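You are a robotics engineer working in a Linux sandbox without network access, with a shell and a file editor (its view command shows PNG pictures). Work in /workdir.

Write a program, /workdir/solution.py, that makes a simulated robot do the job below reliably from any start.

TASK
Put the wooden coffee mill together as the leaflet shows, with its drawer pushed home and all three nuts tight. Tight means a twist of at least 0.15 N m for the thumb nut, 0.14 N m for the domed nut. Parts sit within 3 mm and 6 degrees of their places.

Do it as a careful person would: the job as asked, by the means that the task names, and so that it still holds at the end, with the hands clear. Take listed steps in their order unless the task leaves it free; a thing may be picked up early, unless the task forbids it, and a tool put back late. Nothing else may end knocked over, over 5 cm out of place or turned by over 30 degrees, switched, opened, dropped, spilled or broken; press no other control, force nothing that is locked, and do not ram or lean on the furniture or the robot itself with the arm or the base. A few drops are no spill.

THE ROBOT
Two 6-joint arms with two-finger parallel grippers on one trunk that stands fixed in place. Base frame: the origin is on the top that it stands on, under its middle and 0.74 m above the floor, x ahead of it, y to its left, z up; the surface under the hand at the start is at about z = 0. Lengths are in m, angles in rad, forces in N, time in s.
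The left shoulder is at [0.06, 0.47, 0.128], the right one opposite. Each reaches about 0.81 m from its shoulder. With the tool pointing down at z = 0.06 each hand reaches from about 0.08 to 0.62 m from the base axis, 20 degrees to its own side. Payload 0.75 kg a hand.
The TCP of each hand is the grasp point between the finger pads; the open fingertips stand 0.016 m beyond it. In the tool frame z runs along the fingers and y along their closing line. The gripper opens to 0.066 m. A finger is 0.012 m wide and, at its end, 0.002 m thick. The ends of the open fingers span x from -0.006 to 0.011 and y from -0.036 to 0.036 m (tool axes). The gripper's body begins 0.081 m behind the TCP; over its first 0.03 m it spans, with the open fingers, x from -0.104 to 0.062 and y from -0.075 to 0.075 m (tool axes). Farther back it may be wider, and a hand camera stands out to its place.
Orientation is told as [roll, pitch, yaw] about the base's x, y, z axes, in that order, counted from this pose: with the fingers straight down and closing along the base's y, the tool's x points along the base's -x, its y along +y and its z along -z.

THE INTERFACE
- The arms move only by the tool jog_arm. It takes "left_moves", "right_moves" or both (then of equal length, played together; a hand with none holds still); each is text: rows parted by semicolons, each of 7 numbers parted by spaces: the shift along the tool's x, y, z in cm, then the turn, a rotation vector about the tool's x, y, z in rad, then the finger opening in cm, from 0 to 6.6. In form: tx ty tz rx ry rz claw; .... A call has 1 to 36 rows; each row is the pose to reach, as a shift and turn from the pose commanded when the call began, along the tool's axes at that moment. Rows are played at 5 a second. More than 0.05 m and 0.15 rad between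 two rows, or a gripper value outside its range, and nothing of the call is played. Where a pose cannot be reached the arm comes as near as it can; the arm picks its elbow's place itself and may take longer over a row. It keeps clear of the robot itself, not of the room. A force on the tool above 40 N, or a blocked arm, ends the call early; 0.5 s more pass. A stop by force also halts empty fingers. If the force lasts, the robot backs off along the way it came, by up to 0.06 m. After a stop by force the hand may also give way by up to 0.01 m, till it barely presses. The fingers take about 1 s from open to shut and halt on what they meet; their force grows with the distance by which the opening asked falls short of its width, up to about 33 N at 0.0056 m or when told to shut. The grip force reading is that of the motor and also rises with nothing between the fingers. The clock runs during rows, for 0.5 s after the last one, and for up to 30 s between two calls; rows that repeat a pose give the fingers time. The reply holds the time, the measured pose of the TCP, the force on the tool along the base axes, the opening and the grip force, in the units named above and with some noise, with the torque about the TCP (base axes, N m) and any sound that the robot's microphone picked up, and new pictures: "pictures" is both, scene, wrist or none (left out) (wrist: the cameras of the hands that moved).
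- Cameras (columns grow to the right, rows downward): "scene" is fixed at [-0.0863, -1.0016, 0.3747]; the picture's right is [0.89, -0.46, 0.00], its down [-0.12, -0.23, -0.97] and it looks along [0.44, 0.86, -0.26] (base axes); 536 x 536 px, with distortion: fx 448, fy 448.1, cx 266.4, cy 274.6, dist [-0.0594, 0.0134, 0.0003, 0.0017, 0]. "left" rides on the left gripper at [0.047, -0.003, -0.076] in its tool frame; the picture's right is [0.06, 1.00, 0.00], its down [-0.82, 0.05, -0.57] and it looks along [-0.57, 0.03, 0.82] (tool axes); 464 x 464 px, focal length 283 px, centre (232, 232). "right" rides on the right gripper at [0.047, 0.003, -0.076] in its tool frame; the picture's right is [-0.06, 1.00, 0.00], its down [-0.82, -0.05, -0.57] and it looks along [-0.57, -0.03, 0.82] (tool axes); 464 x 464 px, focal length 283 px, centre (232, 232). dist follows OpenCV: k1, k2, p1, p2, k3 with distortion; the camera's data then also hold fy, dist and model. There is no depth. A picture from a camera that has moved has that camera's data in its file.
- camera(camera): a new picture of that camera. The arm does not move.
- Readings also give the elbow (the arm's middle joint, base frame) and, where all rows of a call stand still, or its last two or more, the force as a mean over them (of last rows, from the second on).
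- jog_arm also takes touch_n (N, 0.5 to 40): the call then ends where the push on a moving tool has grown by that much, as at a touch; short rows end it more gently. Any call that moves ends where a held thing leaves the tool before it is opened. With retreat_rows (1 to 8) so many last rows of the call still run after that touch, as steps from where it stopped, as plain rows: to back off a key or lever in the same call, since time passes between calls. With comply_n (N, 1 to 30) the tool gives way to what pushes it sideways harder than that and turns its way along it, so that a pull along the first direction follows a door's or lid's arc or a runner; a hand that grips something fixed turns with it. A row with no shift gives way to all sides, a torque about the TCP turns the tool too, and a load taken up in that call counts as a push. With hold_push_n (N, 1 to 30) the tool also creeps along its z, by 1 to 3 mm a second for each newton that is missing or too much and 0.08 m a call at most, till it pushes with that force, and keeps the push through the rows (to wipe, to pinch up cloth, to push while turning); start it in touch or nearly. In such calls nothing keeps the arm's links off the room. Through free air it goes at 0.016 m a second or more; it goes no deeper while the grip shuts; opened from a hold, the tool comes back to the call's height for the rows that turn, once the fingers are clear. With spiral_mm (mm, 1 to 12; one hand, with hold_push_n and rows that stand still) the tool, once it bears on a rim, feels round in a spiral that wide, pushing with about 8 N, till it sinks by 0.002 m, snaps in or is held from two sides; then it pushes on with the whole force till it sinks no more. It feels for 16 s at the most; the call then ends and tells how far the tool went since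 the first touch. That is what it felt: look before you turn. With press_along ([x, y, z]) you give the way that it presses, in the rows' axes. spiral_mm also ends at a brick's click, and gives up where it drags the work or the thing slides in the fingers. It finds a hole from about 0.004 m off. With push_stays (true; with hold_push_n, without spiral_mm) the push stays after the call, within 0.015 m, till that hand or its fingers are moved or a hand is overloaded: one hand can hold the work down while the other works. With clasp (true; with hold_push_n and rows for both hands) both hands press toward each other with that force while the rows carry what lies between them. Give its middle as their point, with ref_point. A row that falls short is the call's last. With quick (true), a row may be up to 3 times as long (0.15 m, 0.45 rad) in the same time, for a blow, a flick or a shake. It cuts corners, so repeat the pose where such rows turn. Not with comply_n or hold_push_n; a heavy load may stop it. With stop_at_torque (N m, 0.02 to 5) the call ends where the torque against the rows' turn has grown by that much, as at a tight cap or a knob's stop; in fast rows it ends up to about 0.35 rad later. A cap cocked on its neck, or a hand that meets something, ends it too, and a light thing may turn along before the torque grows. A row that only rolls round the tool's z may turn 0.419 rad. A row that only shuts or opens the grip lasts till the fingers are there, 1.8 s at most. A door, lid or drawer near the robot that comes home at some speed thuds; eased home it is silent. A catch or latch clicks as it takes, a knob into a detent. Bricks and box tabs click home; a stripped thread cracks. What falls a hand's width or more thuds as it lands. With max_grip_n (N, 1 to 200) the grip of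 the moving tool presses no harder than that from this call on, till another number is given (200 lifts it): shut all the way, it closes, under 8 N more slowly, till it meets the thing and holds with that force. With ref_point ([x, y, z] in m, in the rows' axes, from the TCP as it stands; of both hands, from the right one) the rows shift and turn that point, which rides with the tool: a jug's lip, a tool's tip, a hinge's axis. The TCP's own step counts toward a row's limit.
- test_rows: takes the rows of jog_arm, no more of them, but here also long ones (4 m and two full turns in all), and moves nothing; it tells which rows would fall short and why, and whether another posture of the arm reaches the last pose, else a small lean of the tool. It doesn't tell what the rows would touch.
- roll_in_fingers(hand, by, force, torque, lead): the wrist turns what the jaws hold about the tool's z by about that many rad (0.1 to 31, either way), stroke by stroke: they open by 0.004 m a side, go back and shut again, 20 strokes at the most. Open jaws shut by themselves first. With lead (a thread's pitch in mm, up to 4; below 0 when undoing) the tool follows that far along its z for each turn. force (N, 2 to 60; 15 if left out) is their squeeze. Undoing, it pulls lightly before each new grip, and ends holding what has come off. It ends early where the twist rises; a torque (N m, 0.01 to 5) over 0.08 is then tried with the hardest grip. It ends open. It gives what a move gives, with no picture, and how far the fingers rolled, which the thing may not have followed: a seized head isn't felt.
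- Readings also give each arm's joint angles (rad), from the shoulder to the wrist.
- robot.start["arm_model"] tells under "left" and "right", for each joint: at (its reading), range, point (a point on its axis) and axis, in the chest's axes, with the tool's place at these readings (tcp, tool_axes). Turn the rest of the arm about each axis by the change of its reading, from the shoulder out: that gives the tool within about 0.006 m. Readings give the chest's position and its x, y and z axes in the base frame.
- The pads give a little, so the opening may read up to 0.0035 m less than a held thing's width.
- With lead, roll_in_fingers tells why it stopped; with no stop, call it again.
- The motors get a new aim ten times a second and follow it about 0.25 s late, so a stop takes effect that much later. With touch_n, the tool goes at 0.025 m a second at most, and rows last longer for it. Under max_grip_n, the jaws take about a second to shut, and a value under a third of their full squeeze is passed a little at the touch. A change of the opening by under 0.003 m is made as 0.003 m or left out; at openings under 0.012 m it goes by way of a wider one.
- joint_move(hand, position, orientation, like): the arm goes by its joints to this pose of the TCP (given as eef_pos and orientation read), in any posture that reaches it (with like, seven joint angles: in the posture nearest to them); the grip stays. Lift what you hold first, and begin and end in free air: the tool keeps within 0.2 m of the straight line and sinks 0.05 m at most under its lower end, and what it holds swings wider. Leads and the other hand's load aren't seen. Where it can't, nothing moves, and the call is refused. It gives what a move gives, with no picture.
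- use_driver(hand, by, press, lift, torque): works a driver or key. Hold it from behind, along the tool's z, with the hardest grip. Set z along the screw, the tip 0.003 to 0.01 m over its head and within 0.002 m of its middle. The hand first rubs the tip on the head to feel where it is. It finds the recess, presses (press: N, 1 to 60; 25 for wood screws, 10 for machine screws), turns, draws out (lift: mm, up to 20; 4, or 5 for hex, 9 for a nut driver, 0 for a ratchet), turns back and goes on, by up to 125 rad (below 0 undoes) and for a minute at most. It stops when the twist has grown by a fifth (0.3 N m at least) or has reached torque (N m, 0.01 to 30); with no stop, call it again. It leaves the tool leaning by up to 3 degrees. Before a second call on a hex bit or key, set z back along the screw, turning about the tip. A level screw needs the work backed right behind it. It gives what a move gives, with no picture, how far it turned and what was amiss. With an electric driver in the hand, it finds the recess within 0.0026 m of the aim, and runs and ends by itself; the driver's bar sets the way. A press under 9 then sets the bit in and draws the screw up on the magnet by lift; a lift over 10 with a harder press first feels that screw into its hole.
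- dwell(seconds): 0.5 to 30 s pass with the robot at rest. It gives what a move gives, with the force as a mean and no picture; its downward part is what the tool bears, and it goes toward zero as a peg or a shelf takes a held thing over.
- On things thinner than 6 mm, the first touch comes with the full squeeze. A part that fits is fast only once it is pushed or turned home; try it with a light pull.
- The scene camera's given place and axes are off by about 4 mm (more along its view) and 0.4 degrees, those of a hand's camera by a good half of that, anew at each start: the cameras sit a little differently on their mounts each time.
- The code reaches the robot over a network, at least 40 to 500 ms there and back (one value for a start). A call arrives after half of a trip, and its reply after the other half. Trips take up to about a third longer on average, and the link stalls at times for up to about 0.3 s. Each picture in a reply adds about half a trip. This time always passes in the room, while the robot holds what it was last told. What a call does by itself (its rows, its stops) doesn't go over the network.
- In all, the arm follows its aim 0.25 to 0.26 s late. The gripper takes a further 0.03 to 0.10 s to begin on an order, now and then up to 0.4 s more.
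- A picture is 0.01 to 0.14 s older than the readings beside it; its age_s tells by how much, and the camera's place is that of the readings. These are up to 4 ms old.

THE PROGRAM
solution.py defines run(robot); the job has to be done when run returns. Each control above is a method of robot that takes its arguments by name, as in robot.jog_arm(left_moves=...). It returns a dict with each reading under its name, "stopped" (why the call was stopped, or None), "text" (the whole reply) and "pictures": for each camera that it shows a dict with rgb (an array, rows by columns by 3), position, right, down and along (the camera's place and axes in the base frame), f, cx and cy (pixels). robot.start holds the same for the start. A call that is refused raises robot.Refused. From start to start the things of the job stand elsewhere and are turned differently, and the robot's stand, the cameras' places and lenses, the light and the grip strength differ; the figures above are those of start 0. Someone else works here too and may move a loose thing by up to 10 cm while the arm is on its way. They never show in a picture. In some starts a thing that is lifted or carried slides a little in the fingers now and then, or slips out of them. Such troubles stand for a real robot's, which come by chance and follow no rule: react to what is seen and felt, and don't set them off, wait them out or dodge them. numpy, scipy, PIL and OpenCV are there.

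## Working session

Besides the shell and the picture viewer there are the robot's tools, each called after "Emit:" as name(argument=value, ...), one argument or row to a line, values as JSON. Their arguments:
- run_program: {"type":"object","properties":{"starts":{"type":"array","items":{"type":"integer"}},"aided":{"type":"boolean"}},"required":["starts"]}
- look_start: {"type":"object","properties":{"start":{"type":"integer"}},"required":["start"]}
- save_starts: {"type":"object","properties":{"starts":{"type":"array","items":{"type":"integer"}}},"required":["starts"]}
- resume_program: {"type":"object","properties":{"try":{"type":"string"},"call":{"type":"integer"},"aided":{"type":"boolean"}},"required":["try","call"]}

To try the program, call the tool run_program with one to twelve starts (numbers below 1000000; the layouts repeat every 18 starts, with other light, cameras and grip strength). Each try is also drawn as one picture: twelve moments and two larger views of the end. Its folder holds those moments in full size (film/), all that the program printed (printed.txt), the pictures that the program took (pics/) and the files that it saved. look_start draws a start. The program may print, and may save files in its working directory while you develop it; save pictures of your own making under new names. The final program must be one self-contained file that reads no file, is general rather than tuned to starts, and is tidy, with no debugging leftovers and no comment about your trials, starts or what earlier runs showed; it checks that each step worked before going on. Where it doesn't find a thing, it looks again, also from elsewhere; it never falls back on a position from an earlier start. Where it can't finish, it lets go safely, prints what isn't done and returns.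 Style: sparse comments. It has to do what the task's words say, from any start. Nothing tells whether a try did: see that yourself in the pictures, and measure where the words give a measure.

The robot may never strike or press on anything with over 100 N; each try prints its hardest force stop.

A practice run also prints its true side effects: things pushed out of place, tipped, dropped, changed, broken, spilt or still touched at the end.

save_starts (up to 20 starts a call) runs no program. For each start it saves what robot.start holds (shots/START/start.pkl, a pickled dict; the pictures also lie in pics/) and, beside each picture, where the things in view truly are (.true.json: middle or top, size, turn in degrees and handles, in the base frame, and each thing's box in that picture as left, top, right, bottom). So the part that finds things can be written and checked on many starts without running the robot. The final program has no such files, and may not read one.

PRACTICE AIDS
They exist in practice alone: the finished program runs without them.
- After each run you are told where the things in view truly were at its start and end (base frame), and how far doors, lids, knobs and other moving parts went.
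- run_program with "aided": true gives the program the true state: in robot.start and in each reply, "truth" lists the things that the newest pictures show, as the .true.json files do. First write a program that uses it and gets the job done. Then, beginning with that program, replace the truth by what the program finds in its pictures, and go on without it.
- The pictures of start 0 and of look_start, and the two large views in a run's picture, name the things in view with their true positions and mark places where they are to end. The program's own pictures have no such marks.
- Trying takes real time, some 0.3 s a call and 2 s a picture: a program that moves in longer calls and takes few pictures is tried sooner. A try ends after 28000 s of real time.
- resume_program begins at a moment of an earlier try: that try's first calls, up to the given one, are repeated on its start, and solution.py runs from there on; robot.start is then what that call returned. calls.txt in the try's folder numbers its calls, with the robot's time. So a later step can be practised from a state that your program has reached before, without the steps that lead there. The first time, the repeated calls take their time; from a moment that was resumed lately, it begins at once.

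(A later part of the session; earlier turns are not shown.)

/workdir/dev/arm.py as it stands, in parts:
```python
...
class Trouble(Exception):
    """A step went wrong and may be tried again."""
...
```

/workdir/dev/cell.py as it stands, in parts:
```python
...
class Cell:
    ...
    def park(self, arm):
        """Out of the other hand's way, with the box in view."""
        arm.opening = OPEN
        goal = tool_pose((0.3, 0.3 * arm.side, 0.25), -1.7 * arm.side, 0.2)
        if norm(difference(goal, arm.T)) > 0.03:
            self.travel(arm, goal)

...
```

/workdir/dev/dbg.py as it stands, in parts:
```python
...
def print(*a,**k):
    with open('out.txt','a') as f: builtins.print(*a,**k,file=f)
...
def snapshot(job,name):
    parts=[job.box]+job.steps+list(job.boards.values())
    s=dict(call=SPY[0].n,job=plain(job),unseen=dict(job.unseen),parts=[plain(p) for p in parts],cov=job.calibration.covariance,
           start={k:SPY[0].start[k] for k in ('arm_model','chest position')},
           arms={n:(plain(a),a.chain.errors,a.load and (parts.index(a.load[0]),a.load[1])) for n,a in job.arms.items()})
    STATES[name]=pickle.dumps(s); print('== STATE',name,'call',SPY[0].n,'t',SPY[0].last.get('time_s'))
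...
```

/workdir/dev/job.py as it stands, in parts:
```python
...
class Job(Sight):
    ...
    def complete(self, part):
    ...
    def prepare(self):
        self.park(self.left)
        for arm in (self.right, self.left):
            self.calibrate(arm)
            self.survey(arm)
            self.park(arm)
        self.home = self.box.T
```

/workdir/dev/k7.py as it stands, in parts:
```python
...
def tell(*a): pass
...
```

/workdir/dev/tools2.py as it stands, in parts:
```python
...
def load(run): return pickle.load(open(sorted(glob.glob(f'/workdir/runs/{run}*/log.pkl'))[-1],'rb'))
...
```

```bash
cd /workdir && cat dev/dbg.py dev/m5.py; cat dev/ed.py; ls dev; cat dev/z1.py; sed -n 1,80p dev/geo.py
```

```text
import pickle, time, base64, zlib, traceback
from PIL import Image
np.set_printoptions(precision=4,suppress=True,linewidth=200)
import builtins
def print(*a,**k):
    with open('out.txt','a') as f: builtins.print(*a,**k,file=f)
LOG=[]; VIEWS=[]; TAG=['']; SHOWN=[]; SPY=[]
def note(*a,show=None):
    if show:
        v,items=show; SHOWN.append((v.i,[(next((c.__name__ for c in Part.__subclasses__() if c.shape is s),None),T) for s,T in items],v.T,a[0]))
        a=a+('<%d v%d>'%(len(SHOWN)-1,v.i),)
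    print('[%d]'%SPY[0].n,*a)
class Spy:
    def __init__(s, robot, n=0): s._r=robot; s.start=robot.start; s.Refused=robot.Refused; s.n=n; s.last=robot.start; SPY.append(s)
    def __getattr__(s,k):
        f=getattr(s._r,k)
        def g(**kw):
            a=f(**kw); s.n+=1
            if 'truth' in a: s.last=a
            extra=[l for l in a['text'].split('\n') if not l.startswith(('left_','right_','time_s','chest','truth'))and 'allow a turn' not in l and 'stops so far' not in l]
            if (extra and k!='camera') or a['stopped']: print('  [%d] %s NOTE'%(s.n,k), '|'.join(extra or [a['stopped']]).replace('; the commanded pose is now the measured one',''))
            LOG.append((k,kw,{x:y for x,y in a.items() if x!='pictures'}))
            return a
        return g
def truth(reply):
    T={}
    for t in reply.get('truth') or []: T[t['name'] if t['name'] not in T else t['name']+'2']=t
    return T
def tpose(t): return spin(np.radians(t['yaw']), (t['centre'][0],t['centre'][1],t['foot_top_z'][0]))
NAMES={'drawer':'grounds drawer','burr ring':'burr ring','burr shaft':'burr shaft','hopper':'brass hopper','bridge':'shaft bridge','thumb nut':'thumb nut','collar':'notched collar','crank':'mill crank','domed nut':'domed nut','box':'mill box'}
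def tell(*names):
    T=truth(SPY[0].last); b=T.get('mill box'); out=[]
    for n,t in T.items():
        if any(x in n for x in names):
            if n=='mill box' or not b: out.append('%s %s %d/%d'%(n,t['centre'][:2],t['yaw'],t['tilt']))
            else: out.append('%s %s %d/%d'%(n,(apply(inv(tpose(b)),t['centre'])*1000).round().astype(int),t['yaw']-b['yaw'],t['tilt']))
    if out: print('   TRUTH','; '.join(out))
_look=Arm.look
def look(self,*a,**k):
    v=_look(self,*a,**k); v.i=len(VIEWS)
    VIEWS.append(dict(n=self.name,tag=TAG[0],call=self.robot.n,rgb=v.rgb,f=v.f,q=v.q,width=v.width,T=v.T,tool=v.tool,mount=self.mount,truth=self.robot.last.get('truth'),load=self.load and (type(self.load[0]).__name__,self.load[1])))
    return v
Arm.look=look
STATES={}
def plain(o): return {k:v for k,v in vars(o).items() if isinstance(v,(np.ndarray,float,int,bool,str,type(None),np.floating)) and k!='points'}
def snapshot(job,name):
    parts=[job.box]+job.steps+list(job.boards.values())
    s=dict(call=SPY[0].n,job=plain(job),unseen=dict(job.unseen),parts=[plain(p) for p in parts],cov=job.calibration.covariance,
           start={k:SPY[0].start[k] for k in ('arm_model','chest position')},
           arms={n:(plain(a),a.chain.errors,a.load and (parts.index(a.load[0]),a.load[1])) for n,a in job.arms.items()})
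    STATES[name]=pickle.dumps(s); print('== STATE',name,'call',SPY[0].n,'t',SPY[0].last.get('time_s'))
def begin(robot):
    if 'RESUME' not in globals(): return Job(Spy(robot))
    s=pickle.loads(zlib.decompress(base64.b64decode(RESUME))); spy=Spy(robot,s['call'])
    spy.start=dict(robot.start,**s['start']); cam=dict(right=(1,0,0),down=(0,1,0),along=(0,0,1),position=(0,0,0)); spy.start['pictures']=dict(left=cam,right=cam)
    job=Job(spy); parts=[job.box]+job.steps+list(job.boards.values()); vars(job).update(s['job']); job.unseen=s['unseen']; job.calibration.covariance=s['cov']
    for p,d in zip(parts,s['parts']): vars(p).update(d)
    for n,(d,e,l) in s['arms'].items():
        a=job.arms[n]; vars(a).update(d); a.chain.errors=e; a.load=l and (parts[l[0]],l[1])
    r=spy.dwell(seconds=0.5)
    for a in job.arms.values():
        q=a.q; a.note(r); a.aim=a.aim+a.q-q; a.goal=a.q
        if np.abs(a.q-q).max()>0.01: print('resumed off',a.name,a.q-q); assert np.abs(a.q-q).max()<0.04
    return job
def dump(**more): pickle.dump(dict(start=SPY[0].start,log=LOG,views=VIEWS,shown=SHOWN,states=STATES,**more), open('log.pkl','wb'))
def run(robot):
    job=begin(robot)
    try: main(job,SPY[0])
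    except Exception: print(traceback.format_exc())
    finally: dump(box=job.box.T)
def main(job,robot):
    if job.box.T is None: job.prepare(); snapshot(job,'cal')
    for k,part in enumerate(job.steps):
        if k<getattr(job,'done',0): continue
        job.complete(part); job.done=k+1
        snapshot(job,'done%d'%k)
    for arm in job.arms.values(): job.park(arm)
    tell('')
def edit(name,*pairs):
    p=f'/workdir/dev/{name}.py'; s=open(p).read()
    for pair in pairs:
        if len(pair)==3:
            a,b,new=pair; i=s.index(a); j=s.index(b,i+1) if b else len(s); s=s[:i]+new+s[j:]
        else:
            assert s.count(pair[0])>=1, pair[0]
            s=s.replace(*pair)
    open(p,'w').write(s)
arm.py
arm0.py
arm_v1.py
arm_v2.py
arm_v3.py
arm_v5.py
base0.py
boxfit.pkl
cell.py
cell_v2.py
cell_v3.py
cell_v4.py
cell_v5.py
check.py
dbg.py
e1.py
e2.py
e3.py
e4.py
ed.py
f1.py
fin.py
final_040.py
final_047.py
g0.py
g1.py
g2.py
g3.py
g4.py
g5.py
g6.py
geo.py
h1.py
h2.py
h3.py
h4.py
h5.py
h6.py
job.py
job_v1.py
job_v2.py
job_v3.py
job_v4.py
job_v5.py
k1.py
k2.py
k3.py
k4.py
k5.py
k6.py
k7.py
kin.py
lay.py
m1.py
m2.py
m3.py
m4.py
m5.py
m6.py
m7.py
m8.py
m9.py
mont.py
n1.py
n2.py
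n3.py
off.py
p1.py
p2.py
parts.py
parts0.py
parts_v2.py
parts_v3.py
parts_v4.py
parts_v5.py
r1.py
t1.py
t10.py
t11.py
t2.py
t3.py
t4.py
t5.py
t6.py
t7.py
t8.py
t9.py
tools.py
tools2.py
u1.py
u2.py
u3.py
vis.py
vis_v3.py
w1.py
w2.py
w3.py
w4.py
w5.py
x1.py
y1.py
y2.py
y3.py
y4.py
y5.py
z1.py
z2.py
import numpy as np,sys
# per start: box x y yaw | drawer x y z yaw | ring | shaft | hopper | bridge(x y z yaw) | collar | crank(x y z yaw) | dome | nut | nut   (mm, degrees)
def judge(text):
    for line in text.strip().split('\n'):
        s,rest=line.split(':'); P=[np.array(p.split(),float) for p in rest.split('|')]
        bx,by,yaw=P[0]; a=np.radians(yaw); R=np.array([[np.cos(a),np.sin(a)],[-np.sin(a),np.cos(a)]])
        want=[(0,-20,31),(0,1,92),(0,1,117),(0,1,116),(0,1,138),(0,1,154),(43.5,1,178),(0,1,178),None,None]
        d=[];t=[]
        for p,w in zip(P[1:],want):
            l=np.r_[R@(p[:2]-(bx,by)),p[2]]
            d.append(np.linalg.norm(l-(w or (np.sign(l[0])*50,1,147))))
            if len(p)>3: t.append(abs((p[3]-yaw+90)%180-90))
        print(s,'worst %.1f mm'%max(d),np.round(d,1),'turns',t)
"""Puts the coffee mill together as the leaflet shows.

The hand cameras find every piece by laying its shape on the edges in their pictures. Views of the box
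first calibrate both arms. Each step is checked by sight or by feel, and taken up again if it went wrong.
"""
import cv2
import numpy as np
from scipy.spatial.transform import Rotation as Rot

DOWN = np.diag([-1.0, 1.0, -1.0])
UP = np.array([0.0, 0.0, 1.0])


def rotation(v):
    return cv2.Rodrigues(np.asarray(v, float))[0]


def rotvec(R):
    return Rot.from_matrix(R).as_rotvec()


def pose(R=None, p=(0, 0, 0)):
    T = np.eye(4)
    if R is not None:
        T[:3, :3] = R
    T[:3, 3] = p
    return T


def shift(x=0.0, y=0.0, z=0.0):
    return pose(None, (x, y, z))


def spin(yaw, p=(0, 0, 0)):
    return pose(rotation((0, 0, yaw)), p)


def inv(T):
    return pose(T[:3, :3].T, -T[:3, :3].T @ T[:3, 3])


def apply(T, p):
    return np.asarray(p, float) @ T[:3, :3].T + T[:3, 3]


def difference(A, B):
    """Shift and turn, in the outer frame's axes, that take B to A."""
    return np.r_[A[:3, 3] - B[:3, 3], rotvec(A[:3, :3] @ B[:3, :3].T)]


def moved(T, d):
    return pose(rotation(d[3:]) @ T[:3, :3], T[:3, 3] + d[:3])


def yaw_of(T):
    return np.arctan2(T[1, 0] - T[0, 1], T[0, 0] + T[1, 1])


def tilt_of(T):
    return np.arccos(np.clip(T[2, 2], -1, 1))


def wrap(a, period=2 * np.pi):
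    return (a + period / 2) % period - period / 2


def norm(v):
    return float(np.linalg.norm(v))


def tool_pose(p, yaw=0.0, lean=0.0):
    """Fingers down, camera side facing along yaw, fingertips leaning forward by lean."""
    return pose(rotation((0, 0, yaw)) @ rotation((0, -lean, 0)) @ DOWN, p)


def read_pose(reply, hand):
    return pose(Rot.from_euler('xyz', reply[hand + '_orientation']).as_matrix() @ DOWN, reply[hand + '_eef_pos'])
```

```bash
cd /workdir && ls runs/048_start215/pics | tail -40 | tr '\n' ' '; sed -n 1,140p dev/parts.py
```

```text
076_left.json 076_left.png 078_left.json 078_left.png 080_left.json 080_left.png 084_right.json 084_right.png 097_right.json 097_right.png 101_left.json 101_left.png 102_right.json 102_right.png 104_left.json 104_left.png 106_left.json 106_left.png 118_left.json 118_left.png 122_right.json 122_right.png 123_left.json 123_left.png 130_right.json 130_right.png 136_left.json 136_left.png 143_left.json 143_left.png 147_left.json 147_left.png 152_left.json 152_left.png 156_left.json 156_left.png 160_left.json 160_left.png 164_left.json 164_left.png 

# Shapes are in mm, with the origin at the middle of the underside. The mill's drawer side is -y.
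def prism(half_x, half_y, z0, z1, x=0.0, y=0.0, corner=0.0):
    return np.array([x, y, (z0 + z1) / 2, half_x, half_y, (z1 - z0) / 2, corner]) / 1000


def drum(r, z0, z1, x=0.0, y=0.0):
    return prism(r, r, z0, z1, x, y, r)


def distance(points, solid):
    d = np.abs(points - solid[:3]) - solid[3:6]
    flat = d[:, :2] + solid[6]
    flat = np.linalg.norm(np.maximum(flat, 0), axis=1) + np.minimum(flat.max(1), 0) - solid[6]
    d = np.c_[flat, d[:, 2]]
    return np.linalg.norm(np.maximum(d, 0), axis=1) + np.minimum(d.max(1), 0)


def cloud(solids, step=0.008):
    """Points on the skins of solids."""
    points = []
    for s in solids:
        grid = np.stack(np.meshgrid(*[np.linspace(-h, h, int(2 * h / step) + 2) for h in s[3:6]]), -1).reshape(-1, 3)
        grid = grid[(np.abs(grid) > s[3:6] - 1e-6).any(1)]
        if s[6]:
            grid[:, :2] *= np.minimum(1, s[6] / np.maximum(np.linalg.norm(grid[:, :2], axis=1, keepdims=True), 1e-9))
        points.append(grid + s[:3])
    return np.vstack(points)


def pinch(x, y, z, yaw, lean=0.0):
    """Tool pose with the pads at x, y and the lowest corner of the fingertips at height z (mm)."""
    T = tool_pose((0, 0, 0), yaw, lean)
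    pad, tips = apply(T, (2.5, 0, 11)), apply(T, [(9.7, 0, 15.7), (-1, 0, 15.7)])
    return shift(*np.array([x - pad[0], y - pad[1], z - tips[:, 2].min()]) / 1000) @ T


OPEN = 0.066
PADS = shift(0.0025, 0, 0.011)
BOARD = 0.010
YAWS = np.radians(np.arange(0, 360, 15))
LEANS = np.radians([0, 10, 20, 30])
ALL_ROUND = np.radians(np.arange(-180, 180, 10))
FROM_ABOVE = ALL_ROUND[np.abs(ALL_ROUND) < 0.9]
FROM_BELOW = ALL_ROUND[np.abs(ALL_ROUND) > 1.5]
ACROSS = [spin(yaw) for yaw in YAWS]
ENDWISE = [pose(rotation((side * np.pi / 2, 0, 0))) for side in (1, -1)]
CAMERA_TILT = 0.607
HAND = cloud([prism(32.5, 75, -100, -67, -2.5), prism(16, 14, -100, -66, 46), prism(35, 23, -150, -95, -70),
              drum(32, -230, -100)], 0.011)


def finger_points():
    rings = []
    for s in np.r_[0, 4, 8:64:7]:
        corners = oblong(-1 - 0.364 * s, 9.7 + 0.2 * s, 0.1 * s, 2 + 0.44 * s, 15.7 - s)
        rings += [np.linspace(a, b, int(norm(b - a) / 0.007) + 1, endpoint=False)
                  for a, b in zip(corners, np.roll(corners, 1, 0))]
    return np.vstack(rings + [cloud([prism(28, 16, -67, -50, 4, 20)], 0.009)])


def hand_points(width, finger=finger_points()):
    finger = finger + (0, width / 2, 0)
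    return np.vstack([HAND, finger, finger * (1, -1, 1)])


def finger_areas(width):
    """Convex sets of points, in the tool frame, that hold the fingers."""
    blade = [(9.7, -0.3, 15), (-0.9, -0.2, 15.2), (-25, 6.3, -51), (9.7, 2.5, 15), (23, 30, -48), (0, 30, -60)]
    root = [(31.7, 4.5, -50), (32.5, 25, -50), (32, 60, -52), (20, 6, -66), (20, 60, -66)]
    return [(np.array(p) + (0, width * 500, 0)) * (1, side, 1) / 1000 for p in (blade, root) for side in (1, -1)]


def finger_edges(width):
    lines = [[(9.69, -0.06, 15.67), (-1.04, -0.13, 15.54), (-23.1, 6.09, -45)], [(8.45, 1.23, 17), (16.89, 19.8, -25)],
             [(-14.34, 6.52, -48), (2.51, 1.79, -1.81), (5.39, 3.31, -17)]]
    return total(wire((np.array(line) + (0, width * 500, 0)) * (1, side, 1) / 1000, False)
                 for line in lines for side in (1, -1))


def straddles(centre, width, frames, leans=ALL_ROUND):
    """(Tool pose, width) pairs for pads that close on centre (mm) along the y axes of the frames."""
    return [(shift(*np.divide(centre, 1000)) @ frame @ tool_pose((0, 0, 0), 0, lean) @ inv(PADS), width / 1000)
            for frame in frames for lean in leans]


def total(shapes):
    shapes = list(shapes)
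    return sum(shapes[1:], shapes[0])


def square(half, z):
    return oblong(-half, half, -half, half, z)


class Part:
    """A piece of the mill. T is its pose, once seen, and seat its place in the frame of the box.

    mark is the detail that tells it from its look-alikes, period the turn that leaves it looking the same
    (0 if round), entries the heights over the seat where it first meets the mill, droop how far it hangs
    there until it is clamped, and dip how far it may swing down in the fingers. falls are the turns
    (degrees about x and y) at which it can lie, holds the ways to take it for turning it over, and goal
    the tilt at which it is best left then. A reversible part looks the same upside down.
    """
    name, shape, mark, solids = '', None, None, []
    hand, width, gap, rest, period = 'right', 0.0, 0.016, BOARD, 0.0
    seat, entries, thread, pitch, keyed = np.eye(4), (), 0.0, 0.001, False
    falls, holds, goal, reversible, droop, dip = (), [], 0.0, False, 0.0, 0.0

    def __init__(self):
        self.T, self.origin = None, None
        self.mounted = self.tight = self.astray = False
        self.to_turn, self.misses = 0.0, []
        self.points = cloud(self.solids)
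        self.middle = (self.shape.points.min(0) + self.shape.points.max(0)) / 2
        self.radius = np.linalg.norm(self.shape.points - self.middle, axis=1).max()

    def postures(self):
        """The ways it can rest on a flat top, with its middle over the origin."""
        turned = [pose(rotation(np.radians([x, y, 0]))) for x, y in ((0, 0), *self.falls)]
        return [shift(*-apply(T, self.middle)[:2], -apply(T, self.shape.points)[:, 2].min()) @ T for T in turned]

    def reverse(self):
        self.T = self.T @ shift(*self.middle) @ pose(rotation((np.pi, 0, 0))) @ shift(*-self.middle)

    def turns(self, step):
        return np.arange(0, (self.period or step) - 1e-6, step)

    def seats(self):
        return [self.seat @ spin(a) for a in (np.arange(0, 6.28, self.period) if self.period else YAWS)]

    def seated(self, off):
        """Whether it is in its place, given its pose in the frame of its seat."""
        return (norm(off[:2, 3]) < 0.003 and abs(off[2, 3]) < 0.003 + 0.035 * self.droop
                and tilt_of(off) < 0.12 + self.droop)

    def engaged(self, off):
        """Whether it is so far on that the step goes on without taking it up again."""
        if self.thread:
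```

```bash
cd /workdir && cp dev/job.py dev/job_v6.py && cp dev/arm.py dev/arm_v6.py && cp dev/cell.py dev/cell_v6.py && cat > dev/m10.py <<'E'
_ti=Trouble.__init__
def _init(s,*a):
    _ti(s,*a); print('   RAISE',a[0],' < '.join('%s:%d'%(f.name,f.lineno) for f in traceback.extract_stack()[-2:-8:-1]))
Trouble.__init__=_init
LAST=1
def main(job,robot):
    if job.box.T is None: job.prepare(); snapshot(job,'cal')
    for k,part in enumerate(job.steps[:LAST]):
        if k<getattr(job,'done',0): continue
        try: job.complete(part)
        finally: snapshot(job,'end%d'%k)
        job.done=k+1
        snapshot(job,'done%d'%k)
    for arm in job.arms.values(): job.park(arm)
    tell('')
E
./b m10; sed -n 140,302p dev/parts.py | grep -n -A32 "class Drawer"; sed -n 140,302p dev/parts.py | grep -n -A24 "class Box"
```

```text
ok 2171 lines
34:class Drawer(Part):
35-    name, hand, width, period = 'drawer', 'left', 0.004, 2 * np.pi
36-    knob = lathe([(5, 0), (5, 7), (9, 10), (9, 18), (8.5, 19), (7.5, 19.5)], n=20)
37-    mark = slab(-43, 43, -43, -35, 0, 43.5, 2.3) + knob.at(pose(rotation((np.pi / 2, 0, 0)), (0, -0.043, 0.0222)))
38-    wall = ((0, 0), (0, 34.4), (0.28, 35.45), (1.05, 36.22), (2.1, 36.5), (3.15, 36.22), (3.92, 35.45), (4.2, 34.4),
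39-            (4.2, 4))
40-    shape = mark + loft([oblong(inset - 36, 36 - inset, inset - 35, 63 - inset, z) for inset, z in wall])
41-    solids = [prism(36, 50, 0, 36, y=13), prism(43, 4, 0, 44, y=-39), prism(9, 10, 13, 31, y=-53)]
42-    seat, side, dip = shift(0, -0.020, 0.010), 0.034, 0.025
43-    falls = (0, 90), (0, -90)
44-    holds = straddles((30, 0, 18), 36.5, ENDWISE) + straddles((-30, 0, 18), 36.5, ENDWISE)
45-
46-    def grasps(self):
47-        return [(pinch(34 * side, -19, 20, np.pi / 2, 0.21), 0) for side in (1, -1)]
48-
49-    def engaged(self, off):
50-        x, y, z = apply(off, (0, 0.063, 0))
51-        return abs(x) < 0.004 and y > -0.032 and abs(z) < 0.006 and abs(yaw_of(off)) < 0.15
52-
53-
54-class Ring(Part):
55-    name, hand, width, gap = 'burr ring', 'left', 0.040, 0.009
56-    shape = lathe([(20, 0), (20, 20), (27.1, 20), (27.1, 24), (20, 24), (20, 34), (16.5, 34), (15, 0)], closed=True)
57-    solids = [drum(20, 0, 34), drum(27, 20, 24)]
58-    seat, entries = shift(z=0.075), (0.020,)
59-    falls = (0, 70.5), (0, 125), (0, 180)
60-    holds = (straddles((0, 0, 9), 40, ACROSS, FROM_BELOW) + straddles((0, 0, 32.5), 40, ACROSS, FROM_ABOVE)
61-             + straddles((0, 0, 17), 34, ENDWISE))
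62-
63-    def grasps(self):
64-        return [(pinch(0, 0, 25.5, yaw, lean), lean) for yaw in YAWS for lean in LEANS]
65-
66-
10:class Box(Part):
11-    name, width, rest, period = 'box', 0.042, 0.0, 2 * np.pi
12-    shape = (slab(-66, 66, -67, 67, 0, 10, 2.7) + block(-54.8, 54.8, -54.8, 54.8, 10, 85)
13-             + block(-62.9, 62.9, -62.9, 62.9, 85, 95) + wire(circle(20.7, 95))
14-             + total(lathe([(6.9, 95), (6.9, 134), (2.9, 134), (2.9, 152), (2, 153)], x, n=24) for x in (-50, 50))
15-             + wire(np.array([(-37.1, -55, 10), (-37.1, -55, 48.2), (37.1, -55, 48.2), (37.1, -55, 10)]) / 1000, False))
16-    solids = [prism(66, 67, 0, 10), prism(55, 55, 10, 85), prism(63, 63, 85, 95),
17-              drum(7, 95, 134, -50), drum(7, 95, 134, 50), drum(3, 134, 153, -50), drum(3, 134, 153, 50)]
18-
19-    def grasps(self):
20-        return [(pinch(0, y, 86.5, yaw), 0) for y in (-41.5, 41.5) for yaw in (0, np.pi)]
21-
22-
23-class LeftBoard(Part):
24-    shape = slab(-130, 130, -130, 130, 0, 10, 1, 12)
25-    solids = [prism(130, 130, 0, 10), drum(10, 10, 24, 20, 60)]
26-
27-
28-class RightBoard(Part):
29-    shape = slab(-120, 120, -130, 130, 0, 10, 1, 12)
30-    solids = [prism(120, 130, 0, 10), prism(4, 15, 10, 22, -25, 90), prism(4, 15, 10, 22, 25, 90),
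31-              prism(6, 20, 10, 20, -50, 12), prism(6, 20, 10, 20, 35, 12)]
32-
33-
34-class Drawer(Part):
```

Emit:
run_program(
  starts=[215,207],
  aided=true,
)

```text
start 215: the program ran to its end; ended at 254 s after 116 calls; force stops 0; side effects: none; picture: runs/049_start215/film.png
truly, at the start (base frame, m): mill box middle [0.231, -0.08, 0.077], turned -91.0 degrees; grounds drawer middle [0.273, 0.285, 0.031], turned -105.0 degrees; burr ring middle [0.388, 0.27, 0.027], turned -105.0 degrees; burr shaft middle [0.348, 0.177, 0.075], turned -105.0 degrees; brass hopper middle [0.21, 0.162, 0.027], turned -105.0 degrees; shaft bridge middle [0.417, -0.329, 0.026], turned -80.0 degrees; notched collar middle [0.314, -0.437, 0.015], turned -80.0 degrees; mill crank middle [0.339, -0.335, 0.04], turned -80.0 degrees; domed nut middle [0.246, -0.398, 0.02], turned -80.0 degrees; thumb nut middle [0.236, -0.278, 0.016], turned -80.0 degrees; thumb nut middle [0.246, -0.337, 0.016], turned -80.0 degrees; mill fittings board middle [0.328, -0.344, 0.011], turned -80.0 degrees; mill parts board middle [0.295, 0.212, 0.012], turned -105.0 degrees; box mill leaflet middle [0.617, -0.416, 0.133], turned -91.0 degrees
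truly, at the end (base frame, m): mill box middle [0.245, -0.069, 0.077], turned -90.0 degrees; grounds drawer middle [0.225, -0.07, 0.031], turned -90.0 degrees; burr ring middle [0.388, 0.27, 0.027], turned -105.0 degrees; burr shaft middle [0.348, 0.177, 0.075], turned -105.0 degrees; brass hopper middle [0.209, 0.162, 0.027], turned -105.0 degrees; shaft bridge middle [0.417, -0.329, 0.026], turned -80.0 degrees; notched collar middle [0.314, -0.437, 0.015], turned -80.0 degrees; mill crank middle [0.339, -0.335, 0.04], turned -80.0 degrees; domed nut middle [0.246, -0.398, 0.02], turned -80.0 degrees; thumb nut middle [0.236, -0.278, 0.016], turned -80.0 degrees; thumb nut middle [0.246, -0.337, 0.016], turned -80.0 degrees; mill fittings board middle [0.328, -0.344, 0.011], turned -80.0 degrees; mill parts board middle [0.295, 0.212, 0.012], turned -105.0 degrees; box mill leaflet middle [0.617, -0.416, 0.133], turned -91.0 degrees

start 207: the program ran to its end; ended at 267 s after 116 calls; force stops 0; side effects: none; picture: runs/049_start207/film.png
truly, at the start (base frame, m): mill box middle [0.226, -0.077, 0.077], turned -65.0 degrees; grounds drawer middle [0.28, 0.3, 0.031], turned -94.0 degrees; burr ring middle [0.397, 0.307, 0.027], turned -94.0 degrees; burr shaft middle [0.375, 0.208, 0.075], turned -94.0 degrees; brass hopper middle [0.241, 0.168, 0.027], turned -94.0 degrees; shaft bridge middle [0.417, -0.332, 0.026], turned -82.0 degrees; notched collar middle [0.311, -0.438, 0.015], turned -82.0 degrees; mill crank middle [0.339, -0.337, 0.04], turned -82.0 degrees; domed nut middle [0.244, -0.397, 0.02], turned -82.0 degrees; thumb nut middle [0.237, -0.277, 0.016], turned -82.0 degrees; thumb nut middle [0.246, -0.336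, 0.016], turned -82.0 degrees; mill fittings board middle [0.328, -0.345, 0.011], turned -82.0 degrees; box mill leaflet middle [0.62, -0.388, 0.133], turned -87.0 degrees; mill parts board middle [0.316, 0.233, 0.012], turned -94.0 degrees
truly, at the end (base frame, m): mill box middle [0.265, -0.052, 0.077], turned -67.0 degrees; grounds drawer middle [0.246, -0.059, 0.031], turned -67.0 degrees; burr ring middle [0.397, 0.307, 0.027], turned -94.0 degrees; burr shaft middle [0.375, 0.208, 0.075], turned -94.0 degrees; brass hopper middle [0.241, 0.168, 0.027], turned -94.0 degrees; shaft bridge middle [0.417, -0.332, 0.026], turned -82.0 degrees; notched collar middle [0.311, -0.438, 0.015], turned -82.0 degrees; mill crank middle [0.339, -0.337, 0.04], turned -82.0 degrees; domed nut middle [0.244, -0.397, 0.02], turned -82.0 degrees; thumb nut middle [0.237, -0.277, 0.016], turned -82.0 degrees; thumb nut middle [0.246, -0.336, 0.016], turned -82.0 degrees; mill parts board middle [0.316, 0.233, 0.012], turned -94.0 degrees; mill fittings board middle [0.328, -0.345, 0.011], turned -82.0 degrees; box mill leaflet middle [0.62, -0.388, 0.133], turned -87.0 degrees
```

```bash
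cd /workdir && ./o 049 | grep -v "survey\|cal " | cut -c1-220; cut -c1-60 runs/048_start215/calls.txt | sed -n 72,100p | tr '\n' ';'
```

```text
## /workdir/runs/049_start207/out.txt
[63] box off [-40. -24. 0.]
[66] settled 1 [-0.4 0.4 0. ]
[70] closed [-0.2 0.3 -1.1] width 0.0425 32.4
[74] box off [ -3.3 -0.8 -12.8]
[74] drawer grasp [-0.034 -0.0188 0.0374] 12.032113697747281
[87] settled 1.75 [-0.7 -0.1 -0. ]
[91] closed [ 1.4 0.8 -0.3] width 0.0031 33.0
[93] load 0.58/0.61 393 [ -0.8 0.2 -0.6 -12.3 -21.2 -9.1] [ -0.7 0.2 -1.2 -13.6 -25.2 -8.6]
[97] load 0.61/0.61 393 [ -0.7 0.1 -0.7 -8.3 -22. -10. ]
[101] settled 1.5 [ 0.3 -0.1 0.4]
 TRUTH mill box [0.262, -0.053] -66/0; grounds drawer [ 1 -121 32] 0/1
[104] in [0. 0.1 0.1] [-0. -0.5 -0.2 0.1 1. -0.3]
[109] drawer out 42.6 0.74 194
 TRUTH mill box [0.262, -0.053] -66/0; grounds drawer [ 1 -63 31] 0/0
[115] drawer out 0.7 0.58 170
 TRUTH mill box [0.265, -0.052] -67/0; grounds drawer [ -1 -20 31] 0/0
 TRUTH mill box [0.265, -0.052] -67/0; grounds drawer [ -1 -20 31] 0/0; burr ring [-279 262 27] -27/0; burr shaft [-196 203 75] -27/0; brass hopper [-212 64 27] -27/0; shaft bridge [317 31 26] -15/0; notched collar [ 373
## /workdir/runs/049_start215/out.txt
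[65] box off [-12. -12. 0.]
[69] settled 1 [ 0.1 0.5 -0.7]
[73] closed [-0.4 0.2 0. ] width 0.0426 22.8
[77] box off [-1.4 -2.5 -6.4]
[77] drawer grasp [ 0.034 -0.0188 0.0374] 12.032113697747281
[87] settled 1 [-0.2 -0.6 1. ]
[91] closed [-1. -0.3 0.1] width 0.0031 23.3
[93] load 0.64/0.64 387 [ 0.3 0.2 0.4 7.3 -19.6 3.2]
[97] load 0.58/0.63 380 [ 1.8 -0.3 2.6 18.2 21.1 5.8] [ 1.9 -0.1 3.6 15.2 29.7 6. ]
[101] settled 1.5 [ 0.3 -0.3 0.6]
 TRUTH mill box [0.242, -0.07] -91/0; grounds drawer [ -1 -121 31] 0/0
[104] in [ 0.9 -0.7 -1. ] [ 0.8 -0.2 -0.8 -0.7 1.3 5.6]
[109] drawer out 41.6 0.71 195
 TRUTH mill box [0.242, -0.069] -91/0; grounds drawer [ -1 -61 31] 0/0
[115] drawer out 0.4 0.56 171
 TRUTH mill box [0.245, -0.069] -90/0; grounds drawer [ 1 -20 31] 0/0
 TRUTH mill box [0.245, -0.069] -90/0; grounds drawer [ 1 -20 31] 0/0; burr ring [-339 143 27] -15/0; burr shaft [-246 103 75] -15/0; brass hopper [-231 -36 27] -15/0; shaft bridge [260 172 26] 10/0; notched collar [368 
72 167.0 s jog_arm;73 168.0 s jog_arm;74 169.5 s jog_arm;75 171.4 s jog_arm;76 172.4 s jog_arm;77 174.6 s jog_arm;78 174.7 s camera;79 178.2 s jog_arm;80 184.6 s jog_arm;81 184.7 s camera;82 185.6 s camera;83 191.5 s jog_arm;84 191.6 s camera;85 194.3 s jog_arm;86 194.4 s camera;87 197.9 s jog_arm;88 200.6 s jog_arm;89 203.3 s jog_arm;90 205.9 s jog_arm;91 208.5 s jog_arm;92 210.4 s jog_arm;93 211.5 s jog_arm;94 212.8 s jog_arm;95 214.7 s jog_arm;96 214.8 s camera;97 224.1 s jog_arm;98 226.5 s jog_arm;99 226.6 s camera;100 227.6 s camera;
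```

```bash
cd /workdir && python3 - <<'E'
from PIL import Image, ImageDraw
import glob,json
fs=sorted(glob.glob('runs/048_start215/pics/*.png'))
fs=[f for f in fs if int(f.split('/')[-1][:3])>=97][:16]
S=Image.new('RGB',(4*340,4*340))
for k,f in enumerate(fs):
    im=Image.open(f).convert('RGB').rotate(180).resize((340,340)); d=ImageDraw.Draw(im); j=json.load(open(f[:-4]+'.json'))
    d.text((4,4),f.split('/')[-1],fill=(255,255,0)); S.paste(im,(340*(k%4),340*(k//4)))
    print(f.split('/')[-1],{a:j[a] for a in j if a in('position','time_s')})
S.save('v/a.png')
E
```

```text
097_right.png {'position': [0.1983, -0.1113, 0.2133]}
101_left.png {'position': [0.0272, -0.1042, 0.1396]}
102_right.png {'position': [0.3069, -0.3565, 0.3118]}
104_left.png {'position': [0.191, 0.2717, 0.1484]}
106_left.png {'position': [0.1881, 0.2713, 0.132]}
118_left.png {'position': [0.1881, 0.2723, 0.1392]}
122_right.png {'position': [0.3046, -0.3579, 0.3137]}
123_left.png {'position': [0.0319, -0.1036, 0.1137]}
130_right.png {'position': [0.3043, -0.3581, 0.3142]}
136_left.png {'position': [0.059, -0.0932, 0.1522]}
143_left.png {'position': [0.0682, -0.0965, 0.1429]}
147_left.png {'position': [0.1739, 0.1286, 0.3065]}
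152_left.png {'position': [0.1982, 0.1266, 0.3048]}
156_left.png {'position': [0.1984, 0.1261, 0.3075]}
160_left.png {'position': [0.1973, 0.1257, 0.3048]}
164_left.png {'position': [0.1971, 0.1264, 0.3066]}
```

View /workdir/v/a.png

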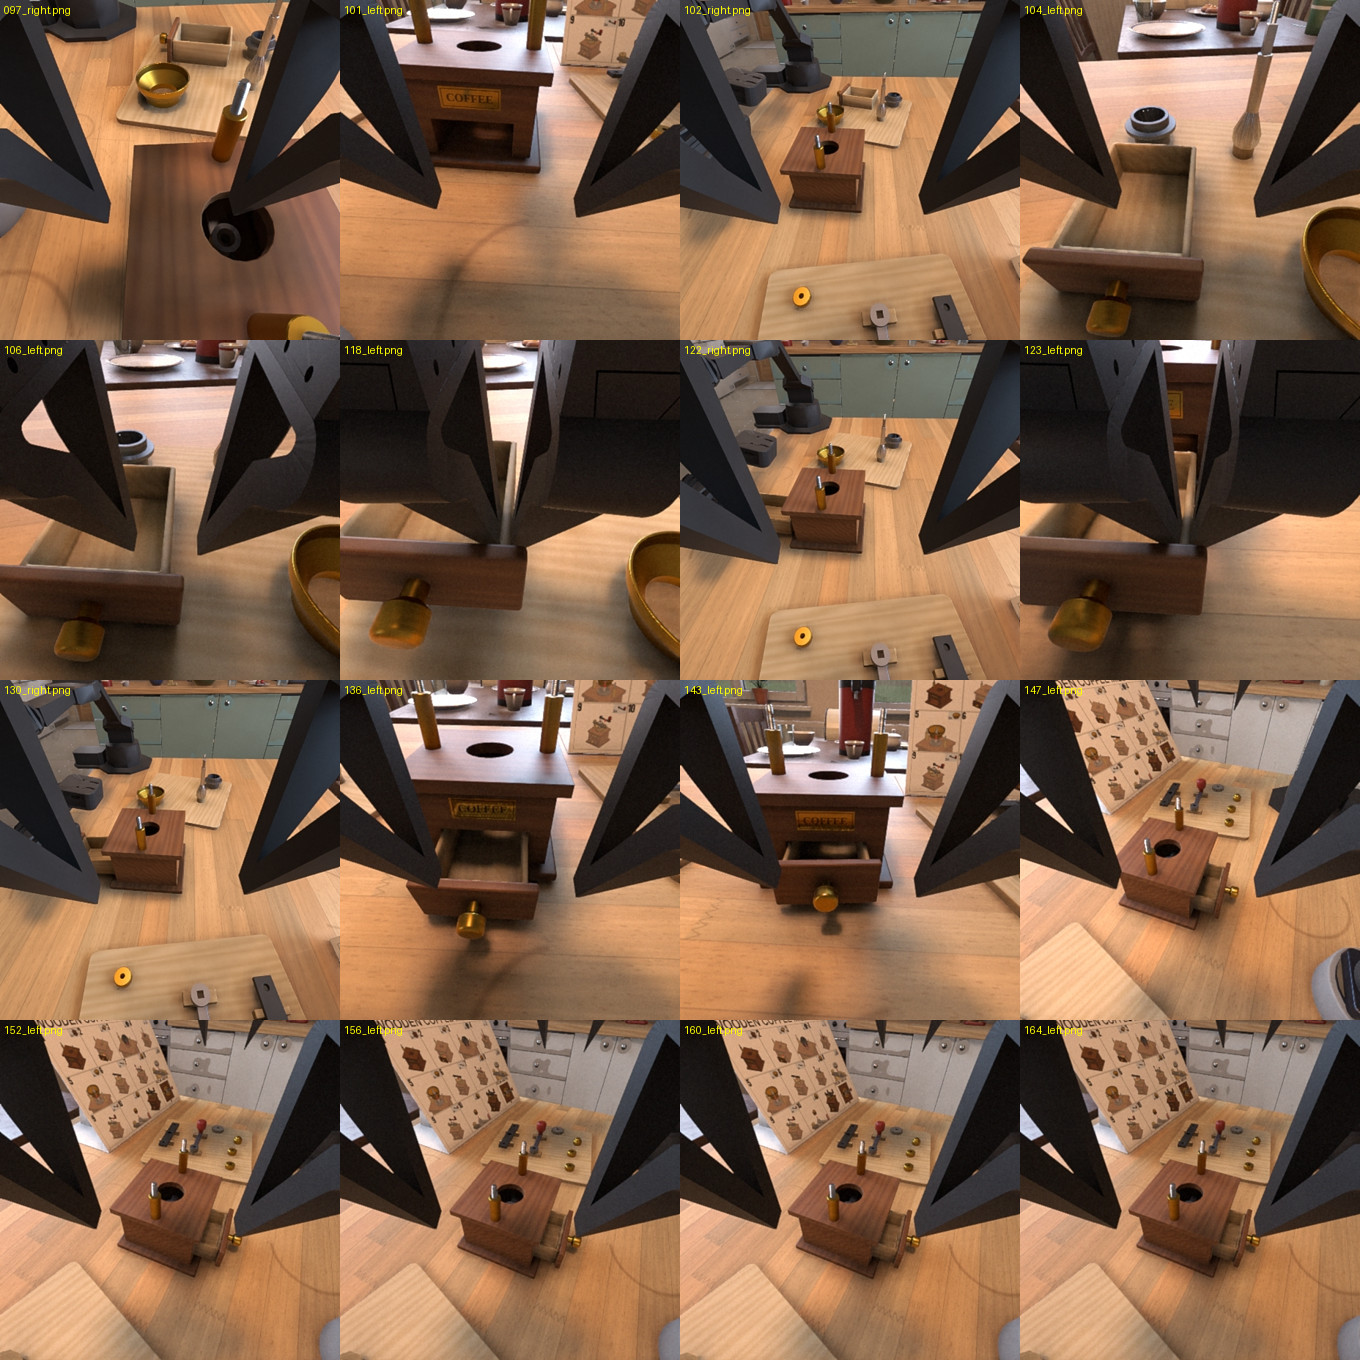

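```bash
cd /workdir && cat > solution.py <<'E'
import json
def run(robot):
    print(robot.start['text'][:1500])
    for cam in ('right','left','scene'):
        r=robot.camera(camera=cam)
        for t in r.get('truth') or []:
            if t['name'] in('mill box','grounds drawer'): print(cam,json.dumps(t))
E
```

```text
(no output)
```

Emit:
resume_program(
  try="048_start215",
  call=114,
  aided=true,
)

```text
start 215: the program ran to its end; ended at 268 s after 3 calls; force stops 0; side effects: boxmill drawer is still touched; picture: runs/050_start215/film.png
truly, at the start (base frame, m): mill box middle [0.231, -0.08, 0.077], turned -91.0 degrees; grounds drawer middle [0.273, 0.285, 0.031], turned -105.0 degrees; burr ring middle [0.388, 0.27, 0.027], turned -105.0 degrees; burr shaft middle [0.348, 0.177, 0.075], turned -105.0 degrees; brass hopper middle [0.21, 0.162, 0.027], turned -105.0 degrees; shaft bridge middle [0.417, -0.329, 0.026], turned -80.0 degrees; notched collar middle [0.314, -0.437, 0.015], turned -80.0 degrees; mill crank middle [0.339, -0.335, 0.04], turned -80.0 degrees; domed nut middle [0.246, -0.398, 0.02], turned -80.0 degrees; thumb nut middle [0.236, -0.278, 0.016], turned -80.0 degrees; thumb nut middle [0.246, -0.337, 0.016], turned -80.0 degrees; mill fittings board middle [0.328, -0.344, 0.011], turned -80.0 degrees; mill parts board middle [0.295, 0.212, 0.012], turned -105.0 degrees; box mill leaflet middle [0.617, -0.416, 0.133], turned -91.0 degrees
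truly, at the end (base frame, m): mill box middle [0.285, -0.067, 0.077], turned -86.0 degrees; grounds drawer middle [0.232, -0.071, 0.031], turned -84.0 degrees; burr ring middle [0.388, 0.27, 0.027], turned -105.0 degrees; burr shaft middle [0.348, 0.177, 0.075], turned -105.0 degrees; brass hopper middle [0.21, 0.162, 0.027], turned -105.0 degrees; shaft bridge middle [0.417, -0.329, 0.026], turned -80.0 degrees; notched collar middle [0.314, -0.437, 0.015], turned -80.0 degrees; mill crank middle [0.339, -0.335, 0.04], turned -80.0 degrees; domed nut middle [0.246, -0.398, 0.02], turned -80.0 degrees; thumb nut middle [0.236, -0.278, 0.016], turned -80.0 degrees; thumb nut middle [0.246, -0.337, 0.016], turned -80.0 degrees; mill fittings board middle [0.328, -0.344, 0.011], turned -80.0 degrees; mill parts board middle [0.295, 0.212, 0.012], turned -105.0 degrees; box mill leaflet middle [0.617, -0.416, 0.133], turned -91.0 degrees
time_s: 266.9
left_eef_pos: [0.1859, -0.0946, 0.0514]
left_orientation: [0.019, -0.438, -0.04]
left_ft_force: [-0.4, 3.3, 2.0]
left_torque: [0.22, 0.07, 0.14]
left_grip_width: 0.0
left_gripper_force: 18.4
left_joint angles: [1.497, 0.881, 0.0, 0.827, -0.442, 1.419, 1.525]
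left_elbow: [0.0801, 0.2011, 0.273]
right_eef_pos: [0.2986, -0.2949, 0.2535]
right_orientation: [-0.005, -0.241, 1.716]
right_ft_force: [1.4, 0.7, 0.3]
right_torque: [0.0, -0.02, -0.03]
right_grip_width: 0.0661
right_gripper_force: 0.0
right_joint angles: [0.482, -0.274, 0.0, 1.796, 0.225, 1.534, -1.232]
right_elbow: [0.0389, -0.4809, 0.433]
left joints allow a turn about the tool's z of: [4.538, -1.396]
chest position: [-0.0, -0.0002, 0.1281]
chest axes: [[1.0, 0.0, 0.0], [0.0, 1.0, 0.0], [0.0, 0.0, 1.0]]
right {"name": "mill box", "centre": [0.285, -0.067, 0.077], "size": [0.132, 0.134, 0.153], "yaw": -86.0, "tilt": 0, "foot_top_z": [0.0, 0.153]}
right {"name": "grounds drawer", "centre": [0.232, -0.071, 0.031], "size": [0.086, 0.126, 0.042], "yaw": -84.0, "tilt": 0, "foot_top_z": [0.01, 0.052]}
left {"name": "mill box", "centre": [0.285, -0.067, 0.077], "size": [0.132, 0.134, 0.153], "yaw": -86.0, "tilt": 0, "foot_top_z": [0.0, 0.153]}
left {"name": "grounds drawer", "centre": [0.232, -0.071, 0.031], "size": [0.086, 0.126, 0.042], "yaw": -84.0, "tilt": 0, "foot_top_z": [0.01, 0.052]}
scene {"name": "mill box", "centre": [0.285, -0.067, 0.077], "size": [0.132, 0.134, 0.153], "yaw": -86.0, "tilt": 0, "foot_top_z": [0.0, 0.153]}
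scene {"name": "grounds drawer", "centre": [0.232, -0.071, 0.031], "size": [0.086, 0.126, 0.042], "yaw": -84.0, "tilt": 0, "foot_top_z": [0.01, 0.052]}
```

View /workdir/runs/048_start214/film.png

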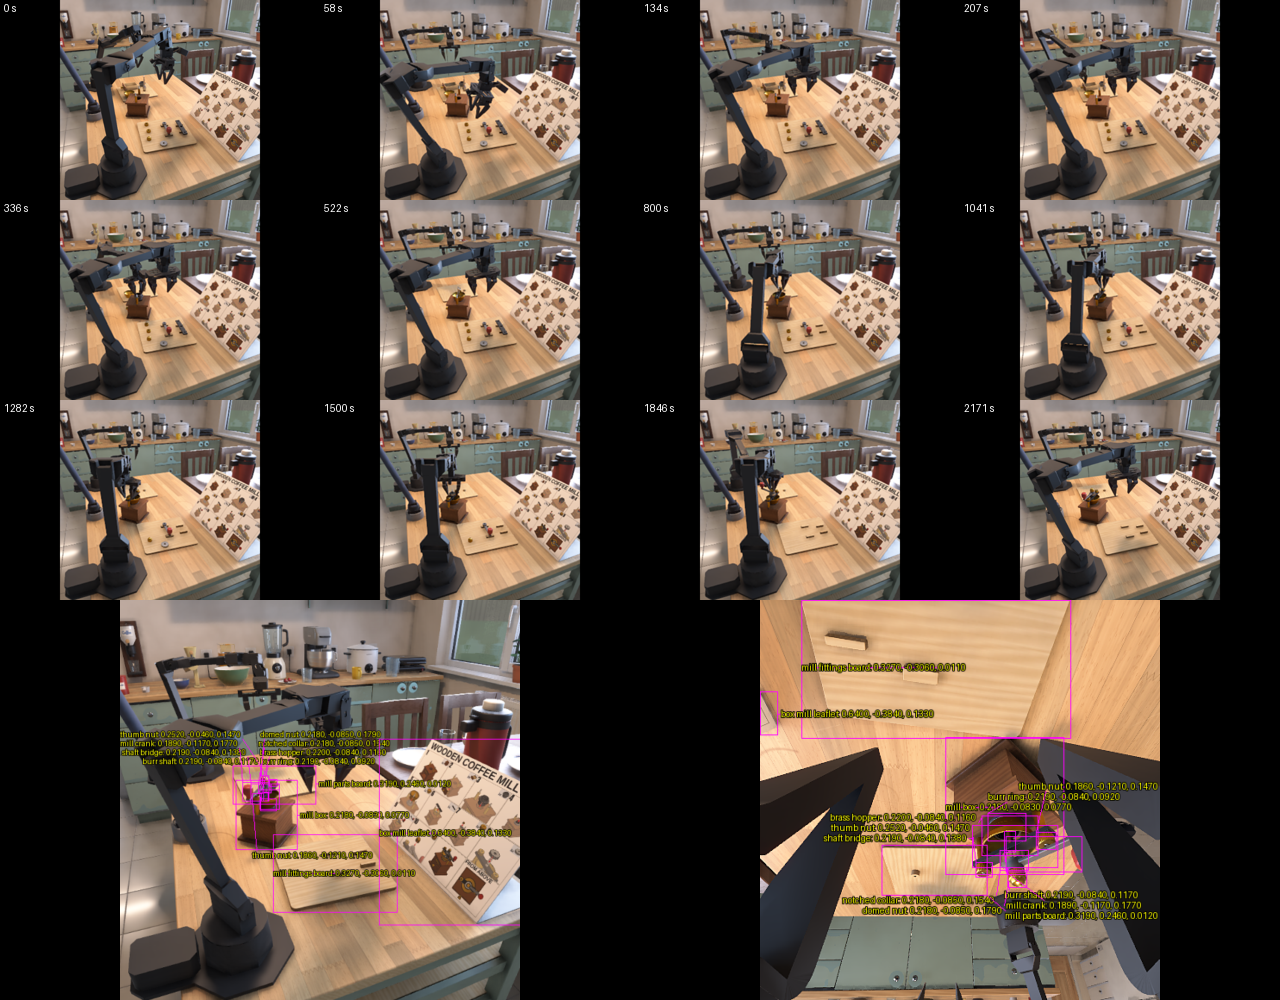

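```bash
cd /workdir && cp dev/final_047.py solution.py; python3 - <<'E'
import glob,json
fs=sorted(glob.glob('runs/048_start214/pics/*.png'))
calls=[l.split() for l in open('runs/048_start214/calls.txt')]
cams=[c for c in calls if c[-1]=='camera']
fs=[f for f in fs if not f.split('/')[-1].startswith('000')]
print(len(fs),len(cams))
row=[]
for f,c in zip(fs,cams):
    j=json.load(open(f[:-4]+'.json')); p=j['position']
    row.append('%s:%s%s(%d,%d,%d)'%(c[0],f.split('/')[-1].split('_')[0],f.split('_')[-1][0],*[round(x*100) for x in p]))
print(' '.join(row[28:]))
E
```

```text
152 152
62:078l(24,35,25) 64:081l(26,38,27) 67:085l(23,2,22) 78:098l(23,0,22) 80:1010r(15,-22,32) 81:101l(7,6,13) 83:102r(31,-36,31) 85:104l(19,34,15) 93:106l(19,34,14) 96:116l(19,34,14) 97:119r(31,-36,31) 102:120l(7,6,13) 107:127r(31,-36,31) 113:132l(9,4,16) 115:139l(9,4,15) 117:142l(34,35,16) 126:144l(34,35,14) 128:154l(34,35,15) 130:156l(21,4,26) 147:159l(23,-1,22) 149:178l(23,-1,22) 151:180l(32,27,20) 161:182l(32,27,18) 163:193l(32,27,18) 165:195l(20,7,28) 186:198l(23,0,26) 188:221l(23,0,22) 190:223l(16,20,16) 199:225l(17,20,14) 201:235l(16,19,15) 203:237l(26,7,31) 215:239l(23,1,23) 218:252l(23,1,24) 220:256r(41,-35,15) 228:258r(41,-35,13) 230:266r(40,-35,14) 232:269r(22,-13,29) 252:271r(23,-10,29) 254:292r(23,-10,24) 256:294r(23,-24,14) 264:296r(23,-24,12) 266:305r(23,-24,13) 268:307r(22,-13,27) 283:309r(25,-5,26) 315:325r(31,2,24) 323:360r(31,2,24) 332:368r(31,2,24) 341:377r(32,1,24) 349:387r(32,1,24) 357:395r(32,0,24) 365:404r(33,-1,24) 372:412r(33,-1,24) 380:419r(33,-2,24) 387:428r(33,-3,24) 395:435r(33,-4,23) 401:443r(33,-5,23) 412:450r(31,-7,23) 425:461r(32,0,25) 437:475r(32,0,25) 450:487r(32,0,25) 458:501r(32,0,25) 466:509r(33,-1,24) 468:517r(33,-3,26) 470:520r(22,-30,14) 479:522r(21,-30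,12) 481:531r(21,-30,13) 483:533r(20,-15,27) 496:535r(20,-15,26) 501:549r(27,-8,23) 528:554r(23,-6,24) 536:582r(21,-7,24) 544:590r(21,-8,24) 552:599r(22,-8,24) 563:607r(22,-9,24) 573:618r(22,-9,24) 580:628r(23,-10,24) 588:636r(23,-10,24) 596:644r(23,-11,24) 604:652r(23,-12,23) 611:660r(23,-12,24) 621:667r(23,-13,24) 623:678r(22,-14,26) 625:680r(18,-16,28) 627:682r(24,-40,14) 635:684r(25,-41,12) 637:692r(25,-41,13) 639:694r(19,-16,29) 654:696r(20,-12,29) 656:712r(20,-12,26) 658:714r(34,-29,15) 665:716r(33,-30,13) 667:723r(33,-30,14) 669:725r(15,-13,30) 686:727r(18,-11,29) 691:744r(18,-11,27) 693:750r(20,-35,14) 701:752r(20,-36,12) 703:760r(20,-37,13) 705:762r(18,-15,29) 718:764r(19,-12,28) 751:777r(25,-5,26) 759:812r(25,-5,27) 767:820r(25,-5,27) 777:828r(25,-5,27) 786:838r(24,-5,27) 793:847r(25,-5,26) 802:854r(25,-6,27) 810:864r(26,-6,26) 819:872r(26,-7,26) 826:881r(26,-7,26) 833:888r(26,-8,26) 842:895r(26,-9,26) 852:904r(26,-9,26) 859:915r(26,-10,26) 871:922r(24,-12,26) 886:934r(25,-5,28) 898:949r(25,-5,28) 910:962r(25,-5,28) 918:974r(25,-5,28) 927:982r(25,-6,29) 929:991r(13,-28,30) 931:993r(13,-28,30) 934:995r(15,-22,32) 945:998r(26,-8,30)
```

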